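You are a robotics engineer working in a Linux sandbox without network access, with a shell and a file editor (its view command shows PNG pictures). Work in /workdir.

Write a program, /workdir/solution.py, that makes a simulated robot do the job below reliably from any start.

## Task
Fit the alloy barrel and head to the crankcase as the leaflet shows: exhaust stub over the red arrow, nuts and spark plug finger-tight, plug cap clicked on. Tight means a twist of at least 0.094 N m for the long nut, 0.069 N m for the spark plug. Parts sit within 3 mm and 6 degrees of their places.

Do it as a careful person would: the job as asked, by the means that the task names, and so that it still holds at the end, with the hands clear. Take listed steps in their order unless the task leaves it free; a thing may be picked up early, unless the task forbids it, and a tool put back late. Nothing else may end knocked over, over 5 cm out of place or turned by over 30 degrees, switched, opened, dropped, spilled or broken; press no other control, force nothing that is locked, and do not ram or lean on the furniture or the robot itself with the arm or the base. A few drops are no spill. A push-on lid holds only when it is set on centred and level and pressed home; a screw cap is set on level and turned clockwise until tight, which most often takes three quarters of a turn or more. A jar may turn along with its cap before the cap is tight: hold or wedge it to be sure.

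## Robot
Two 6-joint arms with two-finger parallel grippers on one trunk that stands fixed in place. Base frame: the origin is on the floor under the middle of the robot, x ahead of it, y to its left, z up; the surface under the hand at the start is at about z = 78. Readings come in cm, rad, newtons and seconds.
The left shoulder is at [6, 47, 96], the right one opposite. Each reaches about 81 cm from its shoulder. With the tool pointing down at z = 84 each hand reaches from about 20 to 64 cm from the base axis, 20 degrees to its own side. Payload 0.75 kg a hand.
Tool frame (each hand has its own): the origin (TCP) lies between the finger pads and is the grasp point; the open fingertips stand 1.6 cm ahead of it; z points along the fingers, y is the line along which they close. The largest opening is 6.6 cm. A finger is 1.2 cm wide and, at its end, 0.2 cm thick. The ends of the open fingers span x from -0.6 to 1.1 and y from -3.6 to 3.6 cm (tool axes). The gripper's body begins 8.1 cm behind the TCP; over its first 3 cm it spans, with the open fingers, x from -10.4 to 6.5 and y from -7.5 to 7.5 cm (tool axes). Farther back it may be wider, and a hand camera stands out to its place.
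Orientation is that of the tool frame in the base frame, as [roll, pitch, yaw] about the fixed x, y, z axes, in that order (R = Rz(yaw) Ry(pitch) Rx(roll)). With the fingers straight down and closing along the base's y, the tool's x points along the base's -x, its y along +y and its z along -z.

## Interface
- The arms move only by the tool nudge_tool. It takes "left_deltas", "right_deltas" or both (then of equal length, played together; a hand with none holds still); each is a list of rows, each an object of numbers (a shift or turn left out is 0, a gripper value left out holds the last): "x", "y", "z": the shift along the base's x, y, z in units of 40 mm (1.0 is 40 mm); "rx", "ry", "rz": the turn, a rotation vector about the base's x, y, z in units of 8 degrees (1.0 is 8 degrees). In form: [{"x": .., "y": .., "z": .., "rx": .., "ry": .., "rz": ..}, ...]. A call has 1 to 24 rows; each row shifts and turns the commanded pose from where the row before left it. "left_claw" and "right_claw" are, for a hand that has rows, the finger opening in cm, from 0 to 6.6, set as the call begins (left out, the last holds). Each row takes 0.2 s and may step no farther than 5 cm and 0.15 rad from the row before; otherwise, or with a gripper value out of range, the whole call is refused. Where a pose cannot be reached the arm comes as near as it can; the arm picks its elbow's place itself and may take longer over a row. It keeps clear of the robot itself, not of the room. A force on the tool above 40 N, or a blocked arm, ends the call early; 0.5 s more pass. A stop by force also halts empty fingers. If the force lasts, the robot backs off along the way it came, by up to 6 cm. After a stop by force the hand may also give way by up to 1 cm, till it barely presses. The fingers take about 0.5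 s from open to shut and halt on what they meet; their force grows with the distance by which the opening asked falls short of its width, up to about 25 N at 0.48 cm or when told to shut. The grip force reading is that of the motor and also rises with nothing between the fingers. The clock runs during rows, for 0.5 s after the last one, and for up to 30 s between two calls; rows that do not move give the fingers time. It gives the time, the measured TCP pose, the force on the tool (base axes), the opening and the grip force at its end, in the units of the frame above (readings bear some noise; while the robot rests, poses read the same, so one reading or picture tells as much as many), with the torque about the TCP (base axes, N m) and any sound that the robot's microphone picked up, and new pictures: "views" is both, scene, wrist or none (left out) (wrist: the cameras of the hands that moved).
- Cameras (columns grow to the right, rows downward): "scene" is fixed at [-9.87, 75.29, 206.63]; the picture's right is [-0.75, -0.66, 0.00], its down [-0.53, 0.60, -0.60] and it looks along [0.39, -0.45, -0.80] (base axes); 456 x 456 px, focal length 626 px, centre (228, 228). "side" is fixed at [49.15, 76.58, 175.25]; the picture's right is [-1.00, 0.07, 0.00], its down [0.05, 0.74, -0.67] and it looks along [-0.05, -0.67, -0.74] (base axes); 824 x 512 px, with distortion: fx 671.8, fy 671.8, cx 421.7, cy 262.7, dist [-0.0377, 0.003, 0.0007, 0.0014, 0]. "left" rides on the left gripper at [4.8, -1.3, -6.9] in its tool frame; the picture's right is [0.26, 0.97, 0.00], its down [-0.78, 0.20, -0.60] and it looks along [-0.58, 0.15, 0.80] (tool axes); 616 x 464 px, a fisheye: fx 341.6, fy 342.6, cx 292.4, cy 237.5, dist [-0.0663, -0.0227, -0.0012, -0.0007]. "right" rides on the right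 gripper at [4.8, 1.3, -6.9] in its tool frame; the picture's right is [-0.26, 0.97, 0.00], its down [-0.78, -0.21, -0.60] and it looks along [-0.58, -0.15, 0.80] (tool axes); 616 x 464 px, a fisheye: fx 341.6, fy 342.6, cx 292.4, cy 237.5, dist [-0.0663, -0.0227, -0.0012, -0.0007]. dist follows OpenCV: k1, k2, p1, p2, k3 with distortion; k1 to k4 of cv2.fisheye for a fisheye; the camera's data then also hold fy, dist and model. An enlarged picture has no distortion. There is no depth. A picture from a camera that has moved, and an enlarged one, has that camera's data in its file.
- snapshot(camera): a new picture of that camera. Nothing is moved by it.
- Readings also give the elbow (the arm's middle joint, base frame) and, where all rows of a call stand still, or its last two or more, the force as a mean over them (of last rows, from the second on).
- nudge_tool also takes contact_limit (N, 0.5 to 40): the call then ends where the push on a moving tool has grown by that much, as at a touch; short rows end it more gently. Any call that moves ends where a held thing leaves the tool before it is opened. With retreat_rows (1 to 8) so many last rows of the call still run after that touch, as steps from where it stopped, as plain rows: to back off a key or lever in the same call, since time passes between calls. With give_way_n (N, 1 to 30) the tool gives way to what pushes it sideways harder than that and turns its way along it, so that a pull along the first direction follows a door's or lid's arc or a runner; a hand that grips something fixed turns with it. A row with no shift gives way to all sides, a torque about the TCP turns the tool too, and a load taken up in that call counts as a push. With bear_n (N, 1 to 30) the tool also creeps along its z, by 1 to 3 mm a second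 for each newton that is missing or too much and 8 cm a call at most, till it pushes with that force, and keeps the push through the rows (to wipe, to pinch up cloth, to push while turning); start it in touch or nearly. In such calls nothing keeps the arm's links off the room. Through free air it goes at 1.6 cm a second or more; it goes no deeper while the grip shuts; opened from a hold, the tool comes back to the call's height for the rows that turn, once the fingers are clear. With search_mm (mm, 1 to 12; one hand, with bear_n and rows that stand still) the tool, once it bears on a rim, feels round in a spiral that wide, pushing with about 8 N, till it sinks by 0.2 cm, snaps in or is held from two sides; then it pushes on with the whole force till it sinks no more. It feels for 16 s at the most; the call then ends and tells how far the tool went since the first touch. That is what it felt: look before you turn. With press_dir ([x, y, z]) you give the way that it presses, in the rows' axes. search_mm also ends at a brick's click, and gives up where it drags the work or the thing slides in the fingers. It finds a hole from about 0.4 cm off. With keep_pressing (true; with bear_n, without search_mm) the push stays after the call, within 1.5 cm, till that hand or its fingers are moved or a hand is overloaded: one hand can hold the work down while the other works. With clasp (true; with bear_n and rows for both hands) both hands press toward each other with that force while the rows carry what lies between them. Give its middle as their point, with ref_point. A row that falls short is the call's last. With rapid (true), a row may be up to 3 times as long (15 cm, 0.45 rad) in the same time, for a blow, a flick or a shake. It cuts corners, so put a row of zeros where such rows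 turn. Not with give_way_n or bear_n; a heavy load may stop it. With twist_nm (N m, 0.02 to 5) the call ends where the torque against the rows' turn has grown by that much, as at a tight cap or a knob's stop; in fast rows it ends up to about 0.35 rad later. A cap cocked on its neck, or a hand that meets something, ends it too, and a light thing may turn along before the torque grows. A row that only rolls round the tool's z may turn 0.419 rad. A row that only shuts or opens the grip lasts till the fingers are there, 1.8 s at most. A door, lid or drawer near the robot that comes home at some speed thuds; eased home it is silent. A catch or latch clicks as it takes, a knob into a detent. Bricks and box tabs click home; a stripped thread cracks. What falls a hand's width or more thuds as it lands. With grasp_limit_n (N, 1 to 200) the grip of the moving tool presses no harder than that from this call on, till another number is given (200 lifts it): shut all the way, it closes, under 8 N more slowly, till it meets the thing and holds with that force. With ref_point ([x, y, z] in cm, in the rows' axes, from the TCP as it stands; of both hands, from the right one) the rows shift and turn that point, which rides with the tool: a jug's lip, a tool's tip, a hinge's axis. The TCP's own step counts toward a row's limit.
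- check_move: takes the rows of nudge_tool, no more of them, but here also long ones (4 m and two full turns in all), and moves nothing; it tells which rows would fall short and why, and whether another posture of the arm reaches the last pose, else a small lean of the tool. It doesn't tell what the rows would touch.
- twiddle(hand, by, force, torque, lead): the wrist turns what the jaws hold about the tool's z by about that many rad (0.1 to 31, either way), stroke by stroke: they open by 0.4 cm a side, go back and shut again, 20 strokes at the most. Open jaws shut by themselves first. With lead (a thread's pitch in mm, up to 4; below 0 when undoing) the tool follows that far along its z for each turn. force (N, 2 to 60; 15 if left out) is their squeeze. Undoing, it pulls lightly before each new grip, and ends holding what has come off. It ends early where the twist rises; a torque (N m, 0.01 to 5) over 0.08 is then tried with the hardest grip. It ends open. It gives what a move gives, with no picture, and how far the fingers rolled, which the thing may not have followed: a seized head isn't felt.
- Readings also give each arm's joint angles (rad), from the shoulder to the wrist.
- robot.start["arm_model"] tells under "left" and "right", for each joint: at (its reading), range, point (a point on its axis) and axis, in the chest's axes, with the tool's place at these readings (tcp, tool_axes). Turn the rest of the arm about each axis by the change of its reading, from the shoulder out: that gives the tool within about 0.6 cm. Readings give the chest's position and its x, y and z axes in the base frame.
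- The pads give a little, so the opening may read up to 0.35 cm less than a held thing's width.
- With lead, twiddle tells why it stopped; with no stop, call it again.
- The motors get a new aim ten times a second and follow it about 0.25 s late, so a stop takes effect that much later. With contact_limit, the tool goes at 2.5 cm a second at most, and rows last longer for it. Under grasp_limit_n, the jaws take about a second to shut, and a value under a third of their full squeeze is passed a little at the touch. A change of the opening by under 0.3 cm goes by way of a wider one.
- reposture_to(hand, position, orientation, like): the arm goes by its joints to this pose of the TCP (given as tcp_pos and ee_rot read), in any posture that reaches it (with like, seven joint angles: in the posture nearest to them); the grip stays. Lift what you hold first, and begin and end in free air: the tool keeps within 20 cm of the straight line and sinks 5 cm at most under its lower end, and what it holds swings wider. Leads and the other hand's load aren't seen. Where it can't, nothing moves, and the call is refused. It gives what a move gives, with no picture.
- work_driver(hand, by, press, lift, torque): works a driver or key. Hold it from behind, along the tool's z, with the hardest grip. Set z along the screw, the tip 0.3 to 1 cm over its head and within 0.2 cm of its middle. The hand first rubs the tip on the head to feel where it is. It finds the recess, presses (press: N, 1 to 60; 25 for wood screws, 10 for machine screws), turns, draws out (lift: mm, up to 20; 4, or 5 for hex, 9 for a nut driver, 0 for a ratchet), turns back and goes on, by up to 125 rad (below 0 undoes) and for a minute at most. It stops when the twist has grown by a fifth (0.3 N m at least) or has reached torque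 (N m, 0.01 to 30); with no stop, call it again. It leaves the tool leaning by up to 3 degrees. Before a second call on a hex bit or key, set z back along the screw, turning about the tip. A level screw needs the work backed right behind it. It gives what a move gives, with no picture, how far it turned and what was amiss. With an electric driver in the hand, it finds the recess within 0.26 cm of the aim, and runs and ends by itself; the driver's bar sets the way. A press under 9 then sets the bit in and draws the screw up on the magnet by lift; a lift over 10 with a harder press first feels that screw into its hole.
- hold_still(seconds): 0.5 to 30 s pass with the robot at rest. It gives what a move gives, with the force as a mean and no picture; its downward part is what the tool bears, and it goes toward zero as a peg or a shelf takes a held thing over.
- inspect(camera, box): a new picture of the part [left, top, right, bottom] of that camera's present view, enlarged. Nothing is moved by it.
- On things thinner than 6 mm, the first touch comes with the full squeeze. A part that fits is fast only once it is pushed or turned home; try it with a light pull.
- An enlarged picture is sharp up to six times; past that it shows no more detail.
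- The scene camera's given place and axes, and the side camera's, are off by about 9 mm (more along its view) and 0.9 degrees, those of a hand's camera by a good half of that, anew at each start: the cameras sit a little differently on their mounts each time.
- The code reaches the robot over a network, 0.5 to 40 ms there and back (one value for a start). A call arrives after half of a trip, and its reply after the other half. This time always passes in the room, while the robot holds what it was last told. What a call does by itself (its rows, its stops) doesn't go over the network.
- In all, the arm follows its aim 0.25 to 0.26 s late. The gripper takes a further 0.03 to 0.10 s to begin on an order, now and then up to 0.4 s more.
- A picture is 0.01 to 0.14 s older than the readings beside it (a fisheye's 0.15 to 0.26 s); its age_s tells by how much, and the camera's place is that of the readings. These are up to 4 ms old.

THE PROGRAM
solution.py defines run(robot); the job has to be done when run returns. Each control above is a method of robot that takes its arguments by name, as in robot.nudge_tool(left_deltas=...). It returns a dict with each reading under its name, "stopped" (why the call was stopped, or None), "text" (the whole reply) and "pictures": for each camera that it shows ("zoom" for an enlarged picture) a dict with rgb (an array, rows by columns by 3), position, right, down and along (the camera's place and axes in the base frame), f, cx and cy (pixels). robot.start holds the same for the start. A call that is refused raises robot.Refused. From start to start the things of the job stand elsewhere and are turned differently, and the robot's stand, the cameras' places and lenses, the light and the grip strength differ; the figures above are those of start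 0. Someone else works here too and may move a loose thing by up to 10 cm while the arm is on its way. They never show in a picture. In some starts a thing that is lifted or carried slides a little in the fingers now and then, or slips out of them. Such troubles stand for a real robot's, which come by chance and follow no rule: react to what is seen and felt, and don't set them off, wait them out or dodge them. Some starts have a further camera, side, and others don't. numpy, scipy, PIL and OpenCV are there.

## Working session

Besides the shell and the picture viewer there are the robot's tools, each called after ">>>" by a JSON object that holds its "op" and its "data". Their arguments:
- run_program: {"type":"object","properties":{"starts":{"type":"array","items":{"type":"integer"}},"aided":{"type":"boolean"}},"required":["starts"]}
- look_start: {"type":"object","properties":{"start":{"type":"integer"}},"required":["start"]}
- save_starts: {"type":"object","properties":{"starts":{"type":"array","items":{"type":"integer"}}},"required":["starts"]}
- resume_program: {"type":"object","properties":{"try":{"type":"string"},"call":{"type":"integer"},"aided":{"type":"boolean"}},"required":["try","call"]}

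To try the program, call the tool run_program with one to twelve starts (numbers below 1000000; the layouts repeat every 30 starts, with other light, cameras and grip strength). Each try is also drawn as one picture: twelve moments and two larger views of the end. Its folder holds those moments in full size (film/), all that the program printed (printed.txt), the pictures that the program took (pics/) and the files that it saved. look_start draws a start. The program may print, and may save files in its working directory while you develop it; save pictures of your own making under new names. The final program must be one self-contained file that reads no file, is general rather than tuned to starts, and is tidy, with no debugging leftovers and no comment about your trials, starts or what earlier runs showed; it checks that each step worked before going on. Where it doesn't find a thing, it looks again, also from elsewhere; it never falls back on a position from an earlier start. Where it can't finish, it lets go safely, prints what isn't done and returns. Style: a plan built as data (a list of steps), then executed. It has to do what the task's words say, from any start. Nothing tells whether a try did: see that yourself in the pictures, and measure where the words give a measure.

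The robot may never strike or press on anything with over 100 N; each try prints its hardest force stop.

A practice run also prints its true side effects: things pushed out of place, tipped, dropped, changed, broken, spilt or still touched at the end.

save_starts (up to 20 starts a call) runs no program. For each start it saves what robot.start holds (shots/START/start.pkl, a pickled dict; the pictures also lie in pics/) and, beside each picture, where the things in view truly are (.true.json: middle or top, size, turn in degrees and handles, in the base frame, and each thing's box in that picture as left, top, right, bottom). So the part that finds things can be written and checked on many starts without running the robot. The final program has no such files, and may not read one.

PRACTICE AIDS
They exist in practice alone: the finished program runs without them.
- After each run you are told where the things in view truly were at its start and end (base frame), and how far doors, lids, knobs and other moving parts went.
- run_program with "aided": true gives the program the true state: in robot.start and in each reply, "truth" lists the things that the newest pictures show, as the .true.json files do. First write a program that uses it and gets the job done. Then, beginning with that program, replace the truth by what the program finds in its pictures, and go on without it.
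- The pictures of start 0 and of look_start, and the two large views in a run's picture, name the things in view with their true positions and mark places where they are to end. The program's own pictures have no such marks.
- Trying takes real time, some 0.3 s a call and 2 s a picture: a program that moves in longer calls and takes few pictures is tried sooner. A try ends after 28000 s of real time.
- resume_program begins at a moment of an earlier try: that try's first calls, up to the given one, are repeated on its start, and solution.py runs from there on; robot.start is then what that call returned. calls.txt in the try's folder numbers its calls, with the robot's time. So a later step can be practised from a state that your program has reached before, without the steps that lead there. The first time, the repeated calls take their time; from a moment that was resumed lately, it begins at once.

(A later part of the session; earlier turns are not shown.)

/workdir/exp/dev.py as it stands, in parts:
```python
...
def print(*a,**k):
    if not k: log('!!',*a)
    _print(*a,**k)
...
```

>>> {"op": "run_program", "data": {"starts": [369,387,378,361,365,367,362,372,380,385], "aided": true}}

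```text
start 369: the program ran to its end; ended at 1991 s after 1609 calls; force stops 1, the hardest at 40 N; side effects: none; picture: runs/037_start369/film.png
truly, at the start (base frame, cm): crankcase middle [52.0, 3.1, 89.2], turned 70.0 degrees; base gasket middle [41.2, 21.5, 80.1], turned -84.0 degrees; alloy barrel middle [64.6, -18.5, 82.7], turned -69.0 degrees; copper head gasket middle [55.0, 21.0, 80.0], turned -98.0 degrees; cylinder head middle [38.9, -22.9, 80.7], turned 103.0 degrees; long nut middle [36.8, 31.0, 80.7], turned 129.0 degrees; long nut middle [63.6, 5.6, 79.5], turned -34.0 degrees; long nut middle [46.1, 30.1, 80.7], turned 121.0 degrees; long nut middle [40.1, 13.3, 80.7], turned -90.0 degrees; spark plug middle [48.8, 37.3, 81.2], turned -117.0 degrees; plug cap middle [34.0, 11.8, 80.5], turned 119.0 degrees; engine parts board middle [49.0, 4.0, 79.3], turned -90.0 degrees
truly, at the end (base frame, cm): crankcase middle [41.6, -25.4, 89.1], turned 140.0 degrees; base gasket middle [41.6, -25.4, 90.0], turned 51.0 degrees; alloy barrel middle [42.0, -25.0, 92.8], turned 140.0 degrees; copper head gasket middle [41.6, -25.5, 96.9], turned 50.0 degrees; cylinder head middle [41.5, -25.7, 98.4], turned 140.0 degrees; long nut middle [41.8, -29.5, 99.6], turned -128.0 degrees; long nut middle [45.4, -25.2, 99.7], turned -68.0 degrees; long nut middle [41.1, -21.6, 100.0], turned 87.0 degrees; long nut middle [37.5, -25.9, 99.6], turned 0.0 degrees; spark plug middle [48.8, 37.3, 81.2], turned -117.0 degrees; plug cap middle [34.0, 11.8, 80.5], turned 119.0 degrees; engine leaflet middle [72.6, 31.0, 91.3], turned -90.0 degrees; engine parts board middle [49.1, 3.5, 79.3], turned -90.0 degrees; smallest gear middle [88.0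, 30.6, 82.5], turned -62.0 degrees; largest gear middle [87.5, 31.0, 78.6], turned -80.0 degrees; small gear middle [88.0, 30.6, 81.2], turned -85.0 degrees
truly, parts that move: vice jaw slides from 0 (shut) to 80 (open) mm: 0 at the start, 0 to 0 on the way, 0 at the end; vice screw bar turns from 0 (shut) to 200 (open) degrees: 0 at the start, 0 to 0 on the way, 0 at the end; top spares chest drawer slides from 0 (shut) to 315 (open) mm: 0 at the start, 0 to 0 on the way, 0 at the end
Setback in 'fit the barrel': the right arm was stopped in row 10 (right hand): the held thing left the tool; the commanded pose is now the measured one
Setback in 'run a long nut down': the right arm was stopped in row 2 (right hand): the force on the tool passed its limit at 40 N (the readings are from after the stop); the commanded pose is now the measured one
Setback in 'run a long nut down': the right arm was stopped in row 9 (right hand): the arm was blocked (hand on something outside); the commanded pose is now the measured one
Setback in 'run a long nut down': the long nut is not where it was
Setback in 'run a long nut down': the long nut is nowhere to be seen
Setback in 'run a long nut down': the long nut is not where it was
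FAILED 10 run a long nut down

start 387: the program ran to its end; ended at 891 s after 668 calls; force stops 0; side effects: none; picture: runs/037_start387/film.png
truly, at the start (base frame, cm): crankcase middle [59.0, -1.0, 89.2], turned -90.0 degrees; base gasket middle [46.2, 16.5, 80.1], turned -84.0 degrees; alloy barrel middle [65.1, -19.8, 83.2], turned -121.0 degrees; copper head gasket middle [60.0, 16.0, 80.0], turned -98.0 degrees; cylinder head middle [46.8, -21.0, 80.7], turned -85.0 degrees; long nut middle [48.2, 29.5, 80.7], turned 173.0 degrees; long nut middle [40.7, 6.7, 80.7], turned -77.0 degrees; long nut middle [41.3, -12.4, 80.7], turned -84.0 degrees; long nut middle [37.9, 12.0, 79.5], turned 24.0 degrees; spark plug middle [50.0, 35.3, 81.2], turned -153.0 degrees; plug cap middle [44.5, 33.3, 79.0], turned -175.0 degrees; engine parts board middle [54.0, -1.0, 79.3], turned -90.0 degrees
truly, at the end (base frame, cm): crankcase middle [47.2, -26.4, 89.2], turned -83.0 degrees; base gasket middle [47.2, -26.2, 90.1], turned 97.0 degrees; alloy barrel middle [46.5, -26.5, 92.9], turned -83.0 degrees; copper head gasket middle [53.6, -17.9, 80.1], turned 142.0 degrees; cylinder head middle [57.9, -58.8, 79.5], turned -119.0 degrees; long nut middle [48.2, 29.4, 80.7], turned 173.0 degrees; long nut middle [40.7, 6.6, 80.7], turned -77.0 degrees; long nut middle [50.8, -40.8, 79.5], turned -134.0 degrees; long nut middle [37.9, 12.0, 79.5], turned 24.0 degrees; spark plug middle [50.0, 35.3, 81.2], turned -153.0 degrees; plug cap middle [44.5, 33.3, 79.0], turned -175.0 degrees; engine parts board middle [53.9, -1.1, 79.3], turned -90.0 degrees
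truly, parts that move: vice jaw slides from 0 (shut) to 80 (open) mm: 0 at the start, 0 to 0 on the way, 0 at the end; vice screw bar turns from 0 (shut) to 200 (open) degrees: 0 at the start, 0 to 0 on the way, 0 at the end
Setback in 'fit the barrel': the alloy barrel is not where it was
Setback in 'fit the barrel': the alloy barrel slipped out of the fingers
Setback in 'fit the barrel': the right arm was stopped in row 2 (right hand): the held thing left the tool; the commanded pose is now the measured one
Setback in 'fit the head gasket': the right arm was stopped in row 19 (right hand): the held thing left the tool; the commanded pose is now the measured one
Setback in 'fit the head gasket': the fingers missed the copper head gasket
Setback in 'fit the head gasket': the copper head gasket is not where it was
Setback in 'fit the head gasket': neither hand can get at the copper head gasket
Setback in 'fit the head gasket': neither hand can get at the copper head gasket
FAILED 5 fit the head gasket

start 378: the program ran to its end; ended at 845 s after 773 calls; force stops 0; side effects: te copper is still touched; picture: runs/037_start378/film.png
truly, at the start (base frame, cm): crankcase middle [49.0, -6.0, 89.2], turned -90.0 degrees; base gasket middle [36.2, 11.5, 80.1], turned -84.0 degrees; alloy barrel middle [52.1, -22.4, 83.2], turned 86.0 degrees; copper head gasket middle [50.0, 11.0, 80.0], turned -98.0 degrees; cylinder head middle [34.1, -22.5, 80.7], turned -177.0 degrees; long nut middle [58.9, -12.3, 79.5], turned 92.0 degrees; long nut middle [28.3, -1.2, 79.5], turned 116.0 degrees; long nut middle [29.7, -13.6, 79.5], turned -74.0 degrees; long nut middle [39.1, -5.7, 80.7], turned -171.0 degrees; spark plug middle [44.6, 22.9, 82.4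], turned 151.0 degrees; plug cap middle [27.6, -4.9, 80.5], turned -178.0 degrees; engine parts board middle [44.0, -6.0, 79.3], turned -90.0 degrees; engine leaflet middle [67.6, 21.0, 91.3], turned -90.0 degrees
truly, at the end (base frame, cm): crankcase middle [44.5, -22.0, 89.2], turned -46.0 degrees; base gasket middle [44.4, -22.1, 90.1], turned -45.0 degrees; alloy barrel middle [44.0, -22.5, 92.9], turned -45.0 degrees; copper head gasket middle [44.4, -22.0, 101.5], turned -148.0 degrees; cylinder head middle [48.0, -68.8, 79.5], turned 59.0 degrees; long nut middle [51.8, -40.0, 79.5], turned 164.0 degrees; long nut middle [28.3, -1.2, 79.5], turned 116.0 degrees; long nut middle [29.6, -13.5, 79.4], turned -84.0 degrees; long nut middle [54.8, -34.1, 80.7], turned -31.0 degrees; spark plug middle [44.6, 22.8, 82.4], turned 151.0 degrees; plug cap middle [27.6, -4.9, 80.5], turned -178.0 degrees; engine parts board middle [44.0, -6.1, 79.3], turned -90.0 degrees
truly, parts that move: vice jaw slides from 0 (shut) to 80 (open) mm: 0 at the start, 0 to 0 on the way, 0 at the end; vice screw bar turns from 0 (shut) to 200 (open) degrees: 0 at the start, 0 to 0 on the way, 0 at the end
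Setback in 'fit the head gasket': the copper head gasket does not go on
Setback in 'fit the head gasket': the copper head gasket does not go on
Setback in 'fit the head gasket': the copper head gasket does not go on
Setback in 'fit the head gasket': the copper head gasket does not go on
Setback in 'fit the head gasket': the copper head gasket does not go on
FAILED 5 fit the head gasket

start 361: the program ran to its end; ended at 1821 s after 1394 calls; force stops 0; side effects: none; picture: runs/037_start361/film.png
truly, at the start (base frame, cm): crankcase middle [55.9, -4.4, 89.2], turned 12.0 degrees; base gasket middle [41.2, 16.5, 80.1], turned -84.0 degrees; alloy barrel middle [55.2, -21.7, 83.2], turned 0.0 degrees; copper head gasket middle [55.0, 16.0, 80.0], turned -98.0 degrees; cylinder head middle [40.3, -30.5, 80.7], turned 53.0 degrees; long nut middle [40.4, 25.1, 80.7], turned -127.0 degrees; long nut middle [39.6, -19.5, 80.7], turned -128.0 degrees; long nut middle [33.7, 24.7, 78.6], turned -127.0 degrees; long nut middle [38.8, 5.7, 80.7], turned -169.0 degrees; spark plug middle [42.6, 33.9, 81.2], turned 73.0 degrees; plug cap middle [33.9, 33.2, 79.0], turned 50.0 degrees; engine parts board middle [49.0, -1.0, 79.3], turned -90.0 degrees
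truly, at the end (base frame, cm): crankcase middle [44.8, -22.4, 89.2], turned -5.0 degrees; base gasket middle [44.8, -22.4, 90.1], turned 85.0 degrees; alloy barrel middle [44.8, -23.0, 92.9], turned -6.0 degrees; copper head gasket middle [44.8, -22.4, 97.0], turned 174.0 degrees; cylinder head middle [44.7, -22.4, 98.5], turned 175.0 degrees; long nut middle [47.3, -25.4, 99.7], turned 9.0 degrees; long nut middle [47.8, -19.8, 99.7], turned -52.0 degrees; long nut middle [42.3, -19.3, 99.7], turned -37.0 degrees; long nut middle [41.7, -24.9, 99.7], turned -93.0 degrees; spark plug middle [44.7, -22.4, 100.8], turned -128.0 degrees; plug cap middle [44.7, -22.4, 103.3], turned 30.0 degrees; vice jaw middle [32.0, -64.0, 85.0], slid to 0.0 (shut 0.0, open 8.0); vice screw bar middle [24.5, -64.0, 82.6], turned to 0.0 degrees (shut 0.0, open 200.0)
truly, parts that move: vice jaw slides from 0 (shut) to 80 (open) mm: 0 at the start, 0 to 0 on the way, 0 at the end; vice screw bar turns from 0 (shut) to 200 (open) degrees: 0 at the start, 0 to 0 on the way, 0 at the end; top spares chest drawer slides from 0 (shut) to 315 (open) mm: 0 at the start, 0 to 0 on the way, 0 at the end; parts scale tare button slides from 0 (shut) to 2 (open) mm: -0 at the start, -0 to -0 on the way, -0 at the end
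Setback in 'fit the base gasket': the base gasket slipped out of the fingers
Setback in 'fit the base gasket': the right arm was stopped in row 2 (right hand): the held thing left the tool; the commanded pose is now the measured one
Setback in 'fit the head gasket': the right arm was stopped in row 8 (right hand): the held thing left the tool; the commanded pose is now the measured one
DONE

start 365: the program ran to its end; ended at 501 s after 352 calls; force stops 0; side effects: none; picture: runs/037_start365/film.png
truly, at the start (base frame, cm): crankcase middle [49.0, -11.0, 89.2], turned -90.0 degrees; base gasket middle [36.2, 6.5, 80.1], turned -84.0 degrees; alloy barrel middle [60.3, -30.8, 82.6], turned -125.0 degrees; copper head gasket middle [50.0, 6.0, 80.0], turned -98.0 degrees; cylinder head middle [36.1, -28.9, 80.7], turned -108.0 degrees; long nut middle [38.8, -13.0, 80.7], turned -31.0 degrees; long nut middle [30.7, 22.6, 78.6], turned 64.0 degrees; long nut middle [37.6, -40.3, 80.7], turned 109.0 degrees; long nut middle [39.6, -6.1, 80.7], turned -166.0 degrees; spark plug middle [53.6, 21.5, 81.2], turned 66.0 degrees; plug cap middle [28.0, 6.2, 80.5], turned -114.0 degrees; engine parts board middle [44.0, -11.0, 79.3], turned -90.0 degrees; engine leaflet middle [69.0, 10.0, 91.3], turned -90.0 degrees
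truly, at the end (base frame, cm): crankcase middle [49.0, -11.0, 89.2], turned -90.0 degrees; base gasket middle [36.2, 6.5, 80.1], turned -84.0 degrees; alloy barrel middle [41.6, -58.5, 82.0], turned 88.0 degrees; copper head gasket middle [50.0, 6.0, 80.0], turned -98.0 degrees; cylinder head middle [48.1, -74.1, 79.5], turned -119.0 degrees; long nut middle [54.4, -39.9, 80.7], turned -136.0 degrees; long nut middle [30.7, 22.6, 78.6], turned 64.0 degrees; long nut middle [37.6, -40.3, 80.7], turned 109.0 degrees; long nut middle [38.5, -6.7, 79.8], turned 0.0 degrees; spark plug middle [53.6, 21.5, 81.2], turned 66.0 degrees; plug cap middle [28.0, 6.2, 80.5], turned -114.0 degrees; engine parts board middle [44.0, -11.0, 79.3], turned -90.0 degrees; engine leaflet middle [69.0, 10.0, 91.3], turned -90.0 degrees
truly, parts that move: vice jaw slides from 0 (shut) to 80 (open) mm: 0 at the start, 0 to 0 on the way, 0 at the end; vice screw bar turns from 0 (shut) to 200 (open) degrees: 0 at the start, 0 to 0 on the way, 0 at the end
Setback in 'draw the crankcase within reach': the right arm cannot reach far enough
Setback in 'draw the crankcase within reach': the fingers missed the long nut
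Setback in 'draw the crankcase within reach': the fingers missed the long nut
Setback in 'draw the crankcase within reach': the fingers missed the long nut
Setback in 'draw the crankcase within reach': the fingers missed the long nut
FAILED 2 draw the crankcase within reach

start 367: the program ran to its end; ended at 1712 s after 1290 calls; force stops 0; side effects: none; picture: runs/037_start367/film.png
truly, at the start (base frame, cm): crankcase middle [49.0, -6.0, 89.2], turned -90.0 degrees; base gasket middle [36.2, 11.5, 80.1], turned -84.0 degrees; alloy barrel middle [60.4, -29.4, 82.5], turned 150.0 degrees; copper head gasket middle [50.0, 11.0, 80.0], turned -98.0 degrees; cylinder head middle [37.0, -21.4, 80.7], turned -97.0 degrees; long nut middle [55.7, -18.0, 80.7], turned 171.0 degrees; long nut middle [59.8, -6.7, 79.5], turned 75.0 degrees; long nut middle [29.0, -12.7, 79.5], turned -14.0 degrees; long nut middle [27.7, -6.9, 79.5], turned 121.0 degrees; spark plug middle [31.1, 24.6, 82.4], turned 77.0 degrees; plug cap middle [35.6, 20.8, 81.7], turned 38.0 degrees; engine parts board middle [44.0, -6.0, 79.3], turned -90.0 degrees
truly, at the end (base frame, cm): crankcase middle [43.9, -21.7, 89.2], turned -59.0 degrees; base gasket middle [43.8, -21.7, 90.1], turned 32.0 degrees; alloy barrel middle [43.3, -22.0, 92.9], turned -60.0 degrees; copper head gasket middle [43.9, -21.7, 97.0], turned -149.0 degrees; cylinder head middle [43.8, -21.7, 98.5], turned -58.0 degrees; long nut middle [42.9, -25.5, 99.7], turned -28.0 degrees; long nut middle [44.8, -17.8, 99.7], turned 90.0 degrees; long nut middle [47.7, -22.6, 99.7], turned -89.0 degrees; long nut middle [40.0, -20.7, 99.7], turned 96.0 degrees; spark plug middle [43.8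, -21.7, 100.8], turned -46.0 degrees; plug cap middle [43.8, -21.7, 103.3], turned -178.0 degrees
truly, parts that move: vice jaw slides from 0 (shut) to 80 (open) mm: 0 at the start, 0 to 0 on the way, 0 at the end; vice screw bar turns from 0 (shut) to 200 (open) degrees: 0 at the start, 0 to 0 on the way, 0 at the end
Setback in 'draw the crankcase within reach': the cylinder head is not where it was
DONE

start 362: the program ran to its end; ended at 1940 s after 1442 calls; force stops 0; side effects: none; picture: runs/037_start362/film.png
truly, at the start (base frame, cm): crankcase middle [56.3, -11.2, 89.1], turned 93.0 degrees; base gasket middle [36.2, 11.5, 80.1], turned -84.0 degrees; alloy barrel middle [56.7, -27.3, 83.2], turned 92.0 degrees; copper head gasket middle [50.0, 11.0, 80.0], turned -98.0 degrees; cylinder head middle [32.3, -22.7, 80.7], turned 158.0 degrees; long nut middle [54.5, 27.9, 79.5], turned 27.0 degrees; long nut middle [28.7, -0.5, 79.5], turned 78.0 degrees; long nut middle [50.1, 19.5, 80.7], turned 16.0 degrees; long nut middle [44.7, -8.9, 80.7], turned -1.0 degrees; spark plug middle [40.2, 27.6, 81.2], turned 57.0 degrees; plug cap middle [33.5, 27.8, 80.5], turned -50.0 degrees; engine parts board middle [44.0, -6.0, 79.3], turned -90.0 degrees
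truly, at the end (base frame, cm): crankcase middle [47.7, -26.8, 89.2], turned 96.0 degrees; base gasket middle [47.6, -26.9, 90.1], turned 96.0 degrees; alloy barrel middle [48.4, -26.8, 92.9], turned 96.0 degrees; copper head gasket middle [47.6, -26.9, 97.0], turned -174.0 degrees; cylinder head middle [47.7, -26.8, 98.5], turned 97.0 degrees; long nut middle [50.1, -23.7, 99.7], turned -17.0 degrees; long nut middle [50.7, -29.3, 99.7], turned 32.0 degrees; long nut middle [45.2, -29.9, 99.7], turned -105.0 degrees; long nut middle [44.6, -24.3, 99.7], turned -96.0 degrees; spark plug middle [47.7, -26.8, 100.8], turned -113.0 degrees; plug cap middle [47.7, -26.8, 103.3], turned 146.0 degrees
truly, parts that move: vice jaw slides from 0 (shut) to 80 (open) mm: 0 at the start, 0 to 0 on the way, 0 at the end; vice screw bar turns from 0 (shut) to 200 (open) degrees: 0 at the start, 0 to 0 on the way, 0 at the end; top spares chest drawer slides from 0 (shut) to 315 (open) mm: 0 at the start, 0 to 0 on the way, 0 at the end
Setback in 'draw the crankcase within reach': the right arm was stopped in row 7 (right hand): the held thing left the tool; the commanded pose is now the measured one
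Setback in 'fit the head': the right arm was stopped in row 8 (right hand): the held thing left the tool; the commanded pose is now the measured one
DONE

start 372: the program ran to its end; ended at 1076 s after 800 calls; force stops 1, the hardest at 42 N; side effects: none; picture: runs/037_start372/film.png
truly, at the start (base frame, cm): crankcase middle [54.0, -11.0, 89.2], turned -90.0 degrees; base gasket middle [41.2, 6.5, 80.1], turned -84.0 degrees; alloy barrel middle [61.2, -33.7, 83.2], turned 122.0 degrees; copper head gasket middle [55.0, 6.0, 80.0], turned -98.0 degrees; cylinder head middle [44.3, -37.0, 80.7], turned 4.0 degrees; long nut middle [34.4, -13.3, 79.5], turned 93.0 degrees; long nut middle [45.0, -17.0, 80.7], turned -4.0 degrees; long nut middle [37.5, -7.1, 80.7], turned 36.0 degrees; long nut middle [32.5, -5.0, 79.5], turned -179.0 degrees; spark plug middle [48.9, 23.1, 81.2], turned 135.0 degrees; plug cap middle [39.5, 17.1, 81.7], turned -82.0 degrees; engine parts board middle [49.0, -11.0, 79.3], turned -90.0 degrees
truly, at the end (base frame, cm): crankcase middle [48.4, -27.2, 89.2], turned -50.0 degrees; base gasket middle [48.4, -27.2, 90.1], turned -140.0 degrees; alloy barrel middle [47.9, -27.6, 92.9], turned -51.0 degrees; copper head gasket middle [48.3, -27.1, 97.0], turned 130.0 degrees; cylinder head middle [48.5, -27.3, 98.5], turned -50.0 degrees; long nut middle [52.4, -27.5, 99.8], turned -97.0 degrees; long nut middle [57.7, -39.1, 80.7], turned 149.0 degrees; long nut middle [57.4, -23.9, 79.8], turned -131.0 degrees; long nut middle [44.5, -26.8, 99.7], turned -33.0 degrees; spark plug middle [48.9, 23.1, 81.2], turned 135.0 degrees; plug cap middle [39.5, 17.0, 81.7], turned -82.0 degrees; engine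 parts board middle [49.0, -11.1, 79.3], turned -90.0 degrees
truly, parts that move: vice jaw slides from 0 (shut) to 80 (open) mm: 0 at the start, 0 to 0 on the way, 0 at the end; vice screw bar turns from 0 (shut) to 200 (open) degrees: 0 at the start, 0 to 0 on the way, 0 at the end
Setback in 'fit the base gasket': the right arm was stopped in row 2 (right hand): the force on the tool passed its limit at 42 N (the readings are from after the stop); the commanded pose is now the measured one
Setback in 'run a long nut down': the fingers do not find the long nut on its thread
Setback in 'run a long nut down': the fingers do not find the long nut on its thread
Setback in 'run a long nut down': the fingers do not find the long nut on its thread
Setback in 'run a long nut down': the fingers do not find the long nut on its thread
Setback in 'run a long nut down': the engine is not where it was
FAILED 9 run a long nut down

start 380: the program ran to its end; ended at 827 s after 729 calls; force stops 0; side effects: te gasket is still touched; picture: runs/037_start380/film.png
truly, at the start (base frame, cm): crankcase middle [54.0, -1.0, 89.2], turned -90.0 degrees; base gasket middle [41.2, 16.5, 80.1], turned -84.0 degrees; alloy barrel middle [61.6, -28.4, 83.2], turned 150.0 degrees; copper head gasket middle [55.0, 16.0, 80.0], turned -98.0 degrees; cylinder head middle [41.8, -21.0, 80.7], turned -85.0 degrees; long nut middle [32.8, -3.7, 79.5], turned -95.0 degrees; long nut middle [34.0, 27.3, 79.5], turned -105.0 degrees; long nut middle [44.3, -11.2, 80.7], turned 14.0 degrees; long nut middle [64.5, -14.9, 79.5], turned -36.0 degrees; spark plug middle [44.3, 2.8, 82.4], turned 59.0 degrees; plug cap middle [49.6, 29.7, 81.7], turned 45.0 degrees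; engine parts board middle [49.0, -1.0, 79.3], turned -90.0 degrees
truly, at the end (base frame, cm): crankcase middle [43.9, -21.3, 89.2], turned -6.0 degrees; base gasket middle [43.7, -21.3, 101.4], turned -82.0 degrees; alloy barrel middle [44.4, -50.7, 82.0], turned 30.0 degrees; copper head gasket middle [55.0, 15.9, 80.0], turned -98.0 degrees; cylinder head middle [53.1, -63.8, 79.5], turned -119.0 degrees; long nut middle [32.8, -3.7, 79.5], turned -95.0 degrees; long nut middle [34.0, 27.3, 79.5], turned -105.0 degrees; long nut middle [43.0, -39.1, 79.5], turned 105.0 degrees; long nut middle [51.0, -38.0, 79.5], turned 151.0 degrees; spark plug middle [60.6, -34.2, 78.8], turned -69.0 degrees; plug cap middle [49.6, 29.6, 81.7], turned 45.0 degrees; engine parts board middle [49.0, -1.1, 79.3], turned -90.0 degrees; vice jaw middle [32.0, -64.0, 85.0], slid to 0.0 (shut 0.0, open 8.0)
truly, parts that move: vice jaw slides from 0 (shut) to 80 (open) mm: 0 at the start, 0 to 0 on the way, 0 at the end; vice screw bar turns from 0 (shut) to 200 (open) degrees: 0 at the start, 0 to 0 on the way, 0 at the end
Setback in 'fit the base gasket': the base gasket does not go on
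Setback in 'fit the base gasket': the base gasket does not go on
Setback in 'fit the base gasket': the base gasket does not go on
Setback in 'fit the base gasket': the base gasket does not go on
Setback in 'fit the base gasket': the base gasket does not go on
FAILED 3 fit the base gasket

start 385: the program ran to its end; ended at 2570 s after 2072 calls; force stops 1, the hardest at 43 N; side effects: te plug on the floor; picture: runs/037_start385/film.png
truly, at the start (base frame, cm): crankcase middle [59.0, -11.0, 89.2], turned -90.0 degrees; base gasket middle [46.2, 6.5, 80.1], turned -84.0 degrees; alloy barrel middle [61.6, -36.9, 83.2], turned -26.0 degrees; copper head gasket middle [60.0, 6.0, 80.0], turned -98.0 degrees; cylinder head middle [42.9, -28.8, 80.7], turned -82.0 degrees; long nut middle [65.8, 14.5, 80.7], turned -29.0 degrees; long nut middle [54.3, 14.9, 80.7], turned -146.0 degrees; long nut middle [56.1, -20.9, 80.7], turned -60.0 degrees; long nut middle [42.1, -4.2, 80.7], turned -69.0 degrees; spark plug middle [38.6, 3.6, 81.2], turned 104.0 degrees; plug cap middle [60.9, 14.3, 81.7], turned 47.0 degrees; engine parts board middle [54.0, -11.0, 79.3], turned -90.0 degrees; parts scale tare button middle [64.9, 59.5, 79.9], slid to -0.0 (shut 0.0, open 0.2)
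truly, at the end (base frame, cm): crankcase middle [49.8, -31.7, 89.2], turned -18.0 degrees; base gasket middle [49.8, -31.7, 90.1], turned 162.0 degrees; alloy barrel middle [49.6, -32.3, 92.9], turned -17.0 degrees; copper head gasket middle [49.7, -31.6, 97.0], turned -107.0 degrees; cylinder head middle [49.7, -31.6, 98.5], turned -18.0 degrees; long nut middle [51.6, -35.2, 99.7], turned -106.0 degrees; long nut middle [47.9, -28.2, 99.7], turned 115.0 degrees; long nut middle [53.3, -29.9, 99.7], turned 98.0 degrees; long nut middle [46.2, -33.5, 99.7], turned -118.0 degrees; spark plug middle [21.9, -17.5, 0.8], turned 179.0 degrees; plug cap middle [60.9, 14.2, 81.7], turned 47.0 degrees; engine leaflet middle [77.6, 16.0, 91.3], turned -90.0 degrees; sooty piston middle [79.5, 45.0, 81.9], turned -50.0 degrees; gudgeon pin middle [79.0, 51.0, 80.5], turned -90.0 degrees; parts scale tare button middle [64.9, 59.5, 79.9], slid to -0.0 (shut 0.0, open 0.2); drain tray middle [95.0, 48.5, 79.1], turned 0.0 degrees
truly, parts that move: parts scale tare button slides from 0 (shut) to 2 (open) mm: -0 at the start, -0 to -0 on the way, -0 at the end; vice jaw slides from 0 (shut) to 80 (open) mm: 0 at the start, 0 to 0 on the way, 0 at the end; vice screw bar turns from 0 (shut) to 200 (open) degrees: 0 at the start, 0 to 0 on the way, 0 at the end; top spares chest drawer slides from 0 (shut) to 315 (open) mm: 0 at the start, 0 to 0 on the way, 0 at the end
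Setback in 'fit the head gasket': the left arm was stopped in row 3 (left hand): the force on the tool passed its limit at 43 N (the readings are from after the stop); the commanded pose is now the measured one
Setback in 'tighten a long nut': the right arm was stopped in row 18 (right hand): the held thing left the tool; the commanded pose is now the measured one
Setback in 'screw the spark plug in': the spark plug is not where it was
Setback in 'screw the spark plug in': neither hand can get at the spark plug
Setback in 'screw the spark plug in': the spark plug is nowhere to be seen
Setback in 'screw the spark plug in': the spark plug is nowhere to be seen
Setback in 'screw the spark plug in': the left arm cannot reach far enough
FAILED 19 screw the spark plug in
```

```bash
cd /workdir; cat tools/seg.sh; grep -n "STEP 3" -A42 runs/037_start380/log.txt | cut -d- -f2- | cut -c1-210 | tail -32
```

```text
# seg.sh run from to
awk -F'[][ ]' -v a=$2 -v b=$3 '$2>=a && $2<=b' /workdir/runs/$1/log.txt | grep -v "stops so far: [0-9]*, the hardest at [0-9]* N$" | sed -E 's/(copper head|base) gasket/\1/; s/ +/ /g; s/\[ /[/g; s/ \]/]/g; s/ z\[[0-9., ]*\]//' | cut -c1-${W:-170}
[430 561s]    refit l base gasket m0.98 n160  d [ 0.15 -0.1   0.09] [-0.4  0.1  0. ] [46.09 -0.41 79.33] y-60.0 t0.4 | true [46.0, -0.1, 79.3] y-150.0 t0 z[79.2, 79.3] 
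[430 561s]  PICK right base gasket [46.09 -0.41 79.25] y-60.0 t0.0 lean 0 use 2 cost 1.0
[436 574s]    refit r base gasket m0.98 n169  d [-0.13  0.04 -0.1 ] [ 0. -0.  0.] [45.97 -0.36 79.15] y-59.9 t0.0 | true [46.0, -0.1, 79.3] y-150.0 t0 z[79.2, 79.3] 
[438 576s]    settle True 1 [-0.04 -0.02 -0.02] [-0.1  0.1  0.2]
[442 580s]    sink left 0.0 moved [ 0.11  0.06 -0.71] [ 0.2 -0.3  0. ] F [-4.3 -5.1  2.5]
[443 581s]    closed 2.12 of 2.3
[446 584s]    grip r base gasket m0.32 n57 BAD d [ 0.4  -0.15 -0.35] [ 3.7 -0.4 -4.7] [45.68 -0.09 82.86] y-55.1 t4.5 | true [45.8, 0.2, 82.8] y-133.0 t1 z[82.7, 82.9] w2.12
[446 584s]  INSERT base gasket
[449 589s]    grip r base gasket m0.34 n65 BAD d [ 0.12 -0.19 -0.16] [-2.3 38.2 -1.2] [ 43.84 -21.4  102.94] y-3.3 t40.5 | true [43.9, -20.9, 103.0] y-80.0 t3 z[102.7, 103.4] w2.15
[450 589s]    refit r crankcase m0.79 n271  d [ 0.01  0.01 -0.08] [-0.   0.1 -0. ] [ 43.64 -21.61  89.08] y-6.9 t0.2 | true [43.9, -21.3, 89.2] y-6.0 t0 z[79.2, 99.3] 
[457 595s]    settle True 6 [-0.03 -0.04  0.13] [ 0.1 -0.6 -0. ]
[461 600s]    sink left 0.81 moved [ 0.12  0.08 -0.68] [ 0.8 -0.9  0. ] F [2.7 1.9 3.6]
[464 602s]    grip r base gasket m0.34 n57 BAD d [ 0.26  0.13 -0.14] [  0.7 -21.2  -1.7] [ 43.29 -21.48 101.16] y-5.1 t21.6 | true [43.5, -21.3, 101.3] y-80.0 t2 z[101.1, 101.5] w2.15
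[465 602s]    refit r crankcase m0.85 n261  d [ 0.    0.   -0.05] [-0.   0.1 -0. ] [ 43.64 -21.61  89.03] y-6.9 t0.2 | true [43.9, -21.3, 89.2] y-6.0 t0 z[79.2, 99.3] 
[467 604s]    settle True 1 [-0.02 -0.04 -0.06] [-0.1  0.1 -0.1]
[470 607s]    sink left 0.85 moved [ 0.08  0.05 -0.48] [ 0.7 -0.8  0.1] F [ 3.   0.6 10.9]
[473 609s]    grip r base gasket m0.33 n56 BAD d [ 0.32  0.05 -0.43] [  2.6 -21.4  -1.4] [ 43.27 -21.61 100.82] y-4.9 t21.1 | true [43.6, -21.4, 100.7] y-80.0 t1 z[100.5, 100.9] w2.1
[474 609s]    refit r crankcase m0.91 n240  d [-0.01  0.01  0.01] [-0.  0.  0.] [ 43.63 -21.6   89.04] y-6.8 t0.2 | true [43.9, -21.3, 89.2] y-6.0 t0 z[79.2, 99.3] 
[479 613s]    settle True 4 [-0.03 -0.03 -0.04] [-0.2  0.2 -0.1]
[482 617s]    sink left 0.84 moved [ 0.05  0.1  -0.52] [ 0.7 -0.9 -0. ] F [ 0.1 -0.1  4.8]
[485 618s]    grip r base gasket m0.37 n64 BAD d [-0.09 -0.09 -0.11] [ 0.8 37.3 -2. ] [ 43.71 -21.71 100.84] y-4.4 t37.3 | true [43.6, -21.3, 101.1] y-81.0 t2 z[100.9, 101.3] w2.1
[486 618s]    refit r crankcase m0.86 n260  d [-0.02 -0.02 -0.02] [-0.  0. -0.] [ 43.61 -21.62  89.01] y-6.8 t0.2 | true [43.9, -21.3, 89.2] y-6.0 t0 z[79.2, 99.3] 
[495 626s]    settle True 8 [ 0.04 -0.02  0.14] [ 0.1 -0.1 -0.1]
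[498 629s]    sink left 0.83 moved [ 0.02  0.03 -0.68] [ 0.4 -0.5 -0. ] F [-2.  -1.4  4.1]
[499 630s] !! Setback in 'fit the base gasket': the base gasket does not go on
[499 630s]  RECOVER
[504 636s]    refit r crankcase m0.67 n223  d [ 0.05 -0.    0.15] [ 0.1 -0.2 -0. ] [ 43.66 -21.62  89.16] y-6.9 t0.3 | true [43.9, -21.3, 89.2] y-6.0 t0 z[79.2, 99.3] 
[504 636s]  INSERT base gasket
[507 640s]    grip r base gasket m0.35 n58 BAD d [ 0.26  0.07 -0.47] [  3.1 -21.4  -1.1] [ 43.27 -21.33 101.74] y-4.0 t21.4 | true [43.6, -21.1, 101.6] y-80.0 t1 z[101.4, 101.7] w2.1
[508 640s]    refit r crankcase m0.90 n260  d [-0.05  0.01 -0.11] [ 0.2  0.2 -0. ] [ 43.62 -21.61  89.05] y-6.9 t0.3 | true [43.9, -21.3, 89.2] y-6.0 t0 z[79.2, 99.3] 
[515 646s]    settle True 6 [ 0.    0.04 -0.03] [ 0.3  0.3 -0.5]
[519 650s]    sink left 0.78 moved [ 0.04 -0.06 -0.54] [ 0.3 -1.   0.1] F [4.8 2.6 3.8]
```

```bash
cd /workdir; grep -n "STEP 5" -A40 runs/037_start378/log.txt | grep -m1 -B6 -A3 BAD | cut -d- -f2- | sed -E 's/ +/ /g'| cut -c1-200; echo; grep -h "grip.*BAD" runs/037_*/log.txt | awk '{print $5,$6}' | sort | uniq -c; grep -c "grip.*BAD" runs/037_*/log.txt | tr '\n' ' '; echo;  grep "!!\|STEP 5" runs/037_start387/log.txt | cut -c1-60
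```

```text
[449 568s] refit l copper head gasket m0.98 n149 d [-0.03 0.21 -0.03] [-0.1 0.5 0. ] [40.64 -1.34 79.21] y90.0 t0.5 | true [41.0, -1.7, 79.2] y-90.0 t0 z[79.2, 79.3] 
[449 568s] PICK right copper head gasket [40.64 -1.34 79.25] y90.0 t0.0 lean 0 use 2 cost 1.0
[454 580s] refit r copper head gasket m0.96 n142 d [-0.05 0.06 -0.02] [ 0.6 -0. 0.4] [40.59 -1.28 79.23] y90.4 t0.6 | true [41.0, -1.7, 79.2] y-90.0 t0 z[79.2, 79.3] 
[457 582s] settle True 2 [-0.02 0.09 -0. ] [-0.3 0.2 0.1]
[461 586s] sink left 0.14 moved [ 0.06 0.06 -0.59] [ 0.1 -0.1 -0. ] F [-3.6 -6.1 5.2]
[462 588s] closed 2.32 of 2.45
[465 590s] grip r copper head gasket m0.35 n54 BAD d [-0.17 -0.29 0.19] [ 0.3 -8.6 6.2] [40.84 -1.12 82.29] y84.3 t8.1 | true [40.9, -1.7, 82.7] y-103.0 t1 z[82.5, 82.8] w2.32
[465 590s] INSERT copper head gasket
[468 595s] grip r copper head gasket m0.37 n59 BAD d [ 0.09 0.25 -0.41] [-4.4 -2.1 1. ] [ 44.46 -21.05 103.03] y44.2 t3.7 | true [44.9, -21.6, 102.7] y-149.0 t1 z[102.5, 102.8] w2.32
[469 595s] refit r crankcase m0.82 n424 d [-0.08 0.05 -0.02] [-0. 0.1 -0.1] [ 44.22 -21.61 89.24] y-45.2 t0.1 | true [44.5, -22.0, 89.2] y-46.0 t0 z[79.2, 99.3] 

      2 alloy barrel
     21 base gasket
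     23 copper head
runs/037_start361/log.txt:0 runs/037_start362/log.txt:0 runs/037_start365/log.txt:0 runs/037_start367/log.txt:2 runs/037_start369/log.txt:0 runs/037_start372/log.txt:0 runs/037_start378/log.txt:21 runs/037_start380/log.txt:21 runs/037_start385/log.txt:2 runs/037_start387/log.txt:0 
[415 571s] !! Setback in 'fit the barrel': the alloy barrel 
[435 594s] !! Setback in 'fit the barrel': the alloy barrel 
[436 594s] !! Setback in 'fit the barrel': the right arm was
[496 665s] STEP 5 fit the head gasket cpu 35
[539 729s] !! Setback in 'fit the head gasket': the right ar
[575 771s] !! Setback in 'fit the head gasket': the fingers 
[584 789s] !! Setback in 'fit the head gasket': the copper h
[640 859s] !! Setback in 'fit the head gasket': neither hand
[668 891s] !! Setback in 'fit the head gasket': neither hand
```

```bash
cd /workdir; grep -h " grip " runs/037_*/log.txt | sed -E 's/.* grip . (.*) m([0-9.-]+) n.*/\1:\2/' | python3 -c "
import sys,collections,numpy as np
d=collections.defaultdict(list)
for l in sys.stdin: k,v=l.rsplit(':',1);d[k].append(float(v))
for k,v in d.items(): v=[x for x in v if x>.45]; print(k,len(v),np.percentile(v,[0,10,50,90]).round(2))"; grep -h "grip.*BAD" runs/037_start{367,385}/log.txt | sed -E 's/ +/ /g'| cut -c1-200; bash tools/seg.sh 037_start387 524 668 | grep -v "sweep\|settle\|crankcase"
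```

```text
alloy barrel 35 [0.56 0.68 0.84 0.93]
cylinder head 33 [0.83 0.86 0.9  0.94]
long nut 94 [0.76 0.83 0.93 0.96]
base gasket 27 [0.83 0.92 0.97 0.98]
copper head gasket 31 [0.57 0.83 0.96 0.98]
spark plug 14 [0.83 0.84 0.89 0.94]
plug cap 14 [0.82 0.87 0.94 0.96]
[194 286s] grip r alloy barrel m0.58 n171 BAD d [-0.11 -0.34 0.19] [ 0.3 -0.7 0. ] [ 60.69 -29.31 92.38] y60.4 t16.8 | true [60.7, -29.4, 92.1] y150.0 t19 z[85.8, 98.5] w3.79
[198 297s] grip r alloy barrel m0.56 n179 BAD d [0.68 0.13 0.32] [-4.9 11. 0.3] [ 41.83 -54.35 85.9 ] y-105.9 t14.7 | true [41.7, -55.2, 85.8] y-15.0 t14 z[80.4, 91.3] w3.75
[428 544s] grip l copper head gasket m0.57 n26 BAD d [ 0.19 -0.01 0.08] [ 1.9 39.4 1.9] [60.97 6.45 83.59] y83.8 t38.1 | true [60.1, 6.0, 84.1] y-82.0 t3 z[83.6, 84.5] w2.33
[449 574s] grip l copper head gasket m0.59 n13 BAD d [-1.1 -0.72 0.07] [-2. 25.8 -0.1] [46.07 6.27 85.28] y42.0 t67.9 | true [44.9, 8.4, 84.4] y-125.0 t21 z[82.2, 86.6] w2.32
[527 714s] refit r copper head m0.95 n142 d [-0.12 -0.01 -0.03] [0.4 0.1 0.4] [51.63 -6.57 79.22] y45.2 t0.5 | true [51.1, -6.0, 79.2] y-135.0 t0 
[534 721s] sink left 0.03 moved [-0.03 0.13 -0.8] [0.3 0. -0.] F [11. 9.1 -2.]
[535 722s] closed 2.42 of 2.45
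[538 724s] grip r copper head m0.93 n130 d [-0.12 -0.01 0.03] [0.1 -0.3 -0.5] [51.89 -6.13 84.23] y45.9 t1.1 | true [51.4, -5.6, 84.3] y-134.0 t1 w2.42
[538 724s] INSERT copper head
[539 729s] nudge_tool {} stopped in row 19 (right hand): the held thing left the tool; the commanded pose is now the measured one
[539 729s] !! Setback in 'fit the head gasket': the right arm was stopped in row 19 (right hand): the held thing left the tool; the commanded pose is now the measured one
[539 729s] RECOVER
[546 735s] refit r copper head m0.28 n55 BAD d [-0.15 -0.19 1.46] [0.1 0.1 0.4] [47.36 -27.08 98.41] y-82.8 t0.2 | true [55.0, -17.8, 80.1] y159.0 t170 
[549 740s] refit r copper head m0.24 n52 BAD d [-0.25 0.46 2.29] [-0.7 1. 0.1] [47.26 -26.42 99.24] y-83.0 t1.2 | true [55.0, -17.8, 80.1] y159.0 t170 
[553 742s] refit r copper head m0.24 n45 BAD d [-0.03 0.44 1.56] [-0.6 -0.9 0.] [47.48 -26.44 98.51] y-83.1 t1.0 | true [55.0, -17.8, 80.1] y159.0 t170 
[557 746s] examine r copper head m0.52 n84 False [55.79 -18.7 79.25] y73.3 t3.8 | true [55.0, -17.8, 80.1] y159.0 t170
[560 749s] examine r copper head m0.89 n173 True [55.28 -18.29 80.07] y69.3 t9.9 | true [55.0, -17.8, 80.1] y159.0 t170
[560 749s] PICK right copper head [55.28 -18.29 80.07] y69.3 t9.9 lean 13 use 1 cost 7.8
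[565 760s] refit r copper head m0.98 n163 d [0.13 -0.08 -0.06] [0.1 0.4 0.1] [55.41 -18.37 80.01] y69.4 t10.3 | true [55.0, -17.8, 80.1] y159.0 t170 
[572 767s] sink left -0.01 moved [0.1 0.01 -1.93] [0.1 -0.2 0.1] F [1.5 0.4 1.8]
[575 771s] !! Setback in 'fit the head gasket': the fingers missed the copper head
[575 771s] RECOVER
[581 781s] PICK right copper head [55.41 -18.37 80.01] y69.4 t10.3 lean 13 use 1 cost 7.8
[584 789s] refit r copper head m0.33 n56 BAD d [-1.39 -0.18 0.06] [-6.6 -4.8 -21.7] [54.02 -18.55 80.06] y46.8 t8.9 | true [53.6, -17.9, 80.1] y142.0 t169 
[584 789s] !! Setback in 'fit the head gasket': the copper head is not where it was
[584 789s] RECOVER
[598 809s] examine r copper head m0.42 n56 False [53.81 -18.71 80.03] y56.9 t1.8 | true [53.6, -17.9, 80.1] y142.0 t169
[613 825s] examine r copper head m0.58 n78 False [53.81 -18.75 80.02] y53.0 t3.4 | true [53.6, -17.9, 80.1] y142.0 t169
[616 828s] examine r copper head m0.79 n155 True [53.85 -18.51 80.16] y52.1 t10.9 | true [53.6, -17.9, 80.1] y142.0 t169
[616 828s] PICK right long nut [41.69 -12.87 80.7] y7.1 t0.0 lean 0 use 2 cost 0.0
[620 834s] refit r long nut m0.94 n165 d [0.02 -0.14 -0.14] [0.5 -0.4 -1.] [41.71 -13.01 80.56] y6.2 t0.7 | true [41.2, -12.5, 80.7] y-84.0 t0 
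[625 839s] sink left -0.03 moved [-0. -0.01 -2.04] [0. -0. 0.] F [-0.3 0.1 2.4]
[626 840s] closed 1.21 of 1.3
[629 843s] grip r long nut m0.95 n125 d [-0.07 -0.01 0.07] [0.6 -1.2 0.] [41.8 -13.08 84.07] y6.1 t0.9 | true [41.3, -12.6, 84.2] y-84.0 t1 w1.21
[633 852s] grip r long nut m0.92 n121 d [-0.02 -0. 0.19] [-0.3 0.7 0.] [51.35 -41.27 82.95] y-45.0 t0.4 | true [51.1, -40.7, 83.2] y-135.0 t1 w1.21
[636 855s] sink left 0.0 moved [-0.06 -0.01 -1.25] [-0. -0. 0.1] F [0.3 0.3 2.1]
[636 855s] RELEASE long nut [51.09 -41.41 79.35] y-44.8 t0.2 w 1.21 F [0.3 0.3 2.1]
[640 859s] refit r long nut m0.84 n147 d [-0.19 0.07 -0.18] [0.1 -0.7 0.5] [51.04 -41.4 79.31] y-44.5 t0.7 | true [50.8, -40.8, 79.5] y-134.0 t0 
[640 859s] !! Setback in 'fit the head gasket': neither hand can get at the copper head
[640 859s] RECOVER
[649 870s] examine r copper head m0.43 n67 False [54.23 -18.94 79.26] y57.3 t3.2 | true [53.6, -17.9, 80.1] y142.0 t169
[665 889s] examine r copper head m0.49 n50 False [54.62 -18.5 79.26] y59.3 t1.2 | true [53.6, -17.9, 80.1] y142.0 t169
[668 891s] examine r copper head m0.93 n181 True [53.91 -18.49 80.05] y52.2 t10.9 | true [53.6, -17.9, 80.1] y142.0 t169
[668 891s] !! Setback in 'fit the head gasket': neither hand can get at the copper head
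[668 891s] cpu 51
```

```bash
cd /workdir; grep "!!" runs/037_start365/log.txt | cut -c1-14 | tr '\n' ' '; echo; n=$(grep -m1 "!!" runs/037_start365/log.txt | sed -E 's/\[([0-9]+).*/\1/'); bash tools/seg.sh 037_start365 $((n-22)) $((n+42)) | grep -v "sweep\|r crankcase"
```

```text
[241 349s] !!  [290 416s] !!  [308 444s] !!  [330 473s] !!  [352 501s] !!  
[222 321s] refit r cylinder head m0.97 n412 d [0.07 -0. -0.07] [0.2 -0. 0.2] [48.17 -74.29 79.38] y60.2 t0.2 | true [48.1, -74.1, 79.5] y-119.0 t0 
[222 321s] PICK right long nut [40.14 -6.31 80.7] y43.3 t0.0 lean 15 use 1 cost 0.3
[227 332s] refit r long nut m0.88 n156 d [-0.01 -0.07 -0.08] [-1. -0.4 1.9] [40.13 -6.37 80.62] y45.2 t1.1 | true [39.6, -6.1, 80.7] y-166.0 t0 
[229 334s] settle True 1 [-0.01 0.08 0.03] [-0. -0.1 0.1]
[233 338s] sink left -0.04 moved [-0. 0.07 -2.44] [0. 0. 0.2] F [0.8 0.6 1.6]
[234 340s] closed 1.25 of 1.3
[237 342s] grip r long nut m0.97 n110 d [-0.03 -0.04 0.01] [0.4 -0. -0.2] [40.08 -6.39 84.09] y44.8 t0.1 | true [39.6, -6.2, 84.2] y-165.0 t0 w1.25
[241 349s] grip r long nut m0.91 n130 d [-0.72 -0.28 0.13] [6.3 -21.4 3.] [55.8 -38.69 83.85] y-75.2 t21.2 | true [54.8, -38.6, 84.3] y76.0 t2 w1.25
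[241 349s] !! Setback in 'draw the crankcase within reach': the right arm cannot reach far enough
[241 349s] RECOVER
[252 363s] PICK right long nut [39.3 -13.24 80.7] y57.0 t0.0 lean 15 use 1 cost 0.3
[253 366s] nudge_tool {'right_claw': 2.9000000000000004} heard: thud
[256 371s] refit r long nut m0.90 n158 d [0.03 -0.04 -0.05] [-0.6 -0.7 3.3] [39.33 -13.28 80.65] y60.4 t0.9 | true [38.8, -13.0, 80.7] y-31.0 t0 
[257 373s] settle True 0 [0.03 0.09 0.05] [0.1 0.1 0.2]
[261 377s] sink left 0.04 moved [-0.07 0.02 -2.38] [0.1 0.1 -0.] F [0.8 0.5 2.1]
[262 378s] closed 1.24 of 1.3
[265 380s] grip r long nut m0.93 n107 d [-0.7 -0.3 0.22] [6.3 -17.4 1.2] [38.66 -12.97 83.68] y61.3 t18.5 | true [38.8, -13.0, 84.2] y-30.0 t1 w1.24
[268 386s] grip r long nut m0.95 n106 d [-0.06 -0.06 -0.05] [2. -2.3 -0.9] [55.16 -39. 83.77] y-42.8 t1.3 | true [54.5, -39.1, 84.5] y-136.0 t20 w1.24
[269 387s] settle True 0 [0.07 0.05 0.03] [-0.1 -0.1 -0.]
[271 389s] sink left 0.02 moved [-0.03 -0.07 -1.16] [-0.1 -0.2 0.1] F [0.3 -0.3 1.6]
[271 389s] RELEASE long nut [55.35 -39.35 80.56] y-44.9 t0.4 w 1.24 F [0.3 -0.3 1.6]
[275 393s] refit r long nut m0.96 n169 d [-0.63 -0.89 -0.09] [0.1 -0. -0.9] [54.66 -40.22 80.6] y-45.9 t0.1 | true [54.4, -39.9, 80.7] y-136.0 t0 
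[275 393s] PICK right long nut [40.13 -6.37 80.7] y45.2 t0.0 lean 15 use 1 cost 0.3
[279 402s] refit r long nut m0.69 n96 d [-0.74 -1. -0.01] [-1.3 2.3 42.3] [39.39 -7.38 80.69] y87.5 t2.6 | true [39.2, -7.7, 79.8] y0.0 t90 
[282 406s] settle True 2 [-0.03 -0.08 -0.11] [0.4 0.3 -0.3]
```

```bash
cd /workdir; grep "!!\|STEP 9" runs/037_start372/log.txt | cut -c1-14 | tr '\n' ' '; echo; n=$(grep -m1 "!!" runs/037_start372/log.txt | sed -E 's/\[([0-9]+).*/\1/'); bash tools/seg.sh 037_start372 $((n-16)) $((n)) | grep -v "sweep\|r crankcase"; echo;  n=$(grep -m1 "do not find" runs/037_start372/log.txt | sed -E 's/\[([0-9]+).*/\1/'); bash tools/seg.sh 037_start372 $((n-42)) $((n+10))
```

```text
[325 452s] !!  [681 924s] STE [726 978s] !!  [747 1003s] !! [769 1032s] !! [789 1060s] !! [800 1076s] !! 
[310 434s] settle True 1 [-0. 0.09 -0.06] [-0.3 -0.2 -0.1]
[313 437s] sink left -0.03 moved [0.07 -0.07 -0.98] [0. 0. 0.1] F [0.2 1.3 2.3]
[314 438s] closed 2.2 of 2.3
[317 441s] grip r base m0.83 n30 d [-1.13 -0.26 -0.04] [3.8 41.3 4.2] [40.96 7.5 83.58] y1.5 t41.8 | true [41.0, 6.2, 83.5] y-88.0 t4 w2.2
[317 441s] INSERT base
[320 447s] grip r base m0.84 n77 d [-0.56 0.22 -0.85] [-0.4 -12.7 2.9] [49.19 -27.28 103.96] y31.9 t15.0 | true [49.7, -27.4, 102.2] y-58.0 t43 w2.2
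[325 452s] nudge_tool {} stops so far: 1, the hardest at 42 N|stopped in row 2 (right hand): the force on the tool passed its limit at 42 N (the readings are from after t
[325 452s] !! Setback in 'fit the base': the right arm was stopped in row 2 (right hand): the force on the tool passed its limit at 42 N (the readings are from after the 
[325 452s] RECOVER

[686 933s] refit r long nut m0.85 n150 d [0.01 -0.02 0.] [-1.5 1.6 0.4] [37.31 -7.15 80.7] y6.5 t2.2 | true [37.5, -7.1, 80.7] y36.0 t0 
[688 935s] settle True 1 [0.03 0.02 0.03] [0.1 -0.1 0.1]
[691 938s] sink left -0.08 moved [-0.07 0. -1.91] [-0.1 0. 0.1] F [-0.5 -0.5 2.8]
[691 938s] settle True 0 [-0.04 0.02 -0.08] [0. -0.1 0.2]
[692 940s] closed 1.2 of 1.3
[695 942s] grip r long nut m0.93 n115 d [-0.09 -0.01 -0.05] [0. -0.7 0.1] [37.31 -7.14 84.04] y6.6 t0.4 | true [37.4, -7.2, 84.1] y37.0 t1 w1.2
[695 942s] INSERT long nut
[698 946s] grip r long nut m0.90 n112 d [-0.07 -0.06 0.02] [0.1 0.2 0.] [49.29 -23.02 103.77] y-21.7 t0.1 | true [49.4, -22.9, 103.9] y9.0 t0 w1.2
[699 946s] refit r crankcase m0.70 n630 d [0.01 0.06 -0.02] [-0.3 -0. 0.8] [48.19 -27.23 89.12] y-50.6 t0.5 | true [48.4, -27.2, 89.2] y-50.0 t0 
[700 946s] refit r crankcase m0.64 n273 d [-0.01 -0.05 0.01] [0.3 -0.1 0.2] [48.18 -27.28 89.13] y-50.4 t0.4 | true [48.4, -27.2, 89.2] y-50.0 t0 
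[706 952s] settle True 5 [0. 0.05 -0.13] [-0. -0.1 0.]
[714 958s] sink left 0.03 moved [0.01 -0.03 -0.84] [0.1 -0.3 -0.2] F [-5.7 -4.5 4.6]
[714 958s] sink left 0.03 moved [0. 0. 0.] [0. 0. 0.] F [-5.7 -4.5 4.6]
[717 963s] nudge_tool {'twist_nm': 0.25, 'rapid': True} stops so far: 1, the hardest at 42 N|stopped in row 7 (right hand): the torque grew by the amount asked; the comma
[717 963s] roll -0.18>-2.43 STOP lag 0 Mz -0.12 w 2.35 tip 20.12
[720 966s] settle True 3 [-0.05 -0.07 0.24] [0.1 -0.6 0.2]
[722 971s] roll -2.45>2.76 lag 12 Mz 0.02 w 1.24 tip 21.96
[725 976s] settle True 1 [-0.03 -0.03 0.12] [0.3 -0.3 0.3]
[726 978s] !! Setback in 'run a long nut down': the fingers do not find the long nut on its thread
[726 978s] RECOVER
[733 987s] refit r crankcase m0.70 n558 d [0.01 -0. -0.03] [0.2 0. 0.2] [48.19 -27.28 89.1] y-50.2 t0.5 | true [48.4, -27.2, 89.2] y-50.0 t0 
```

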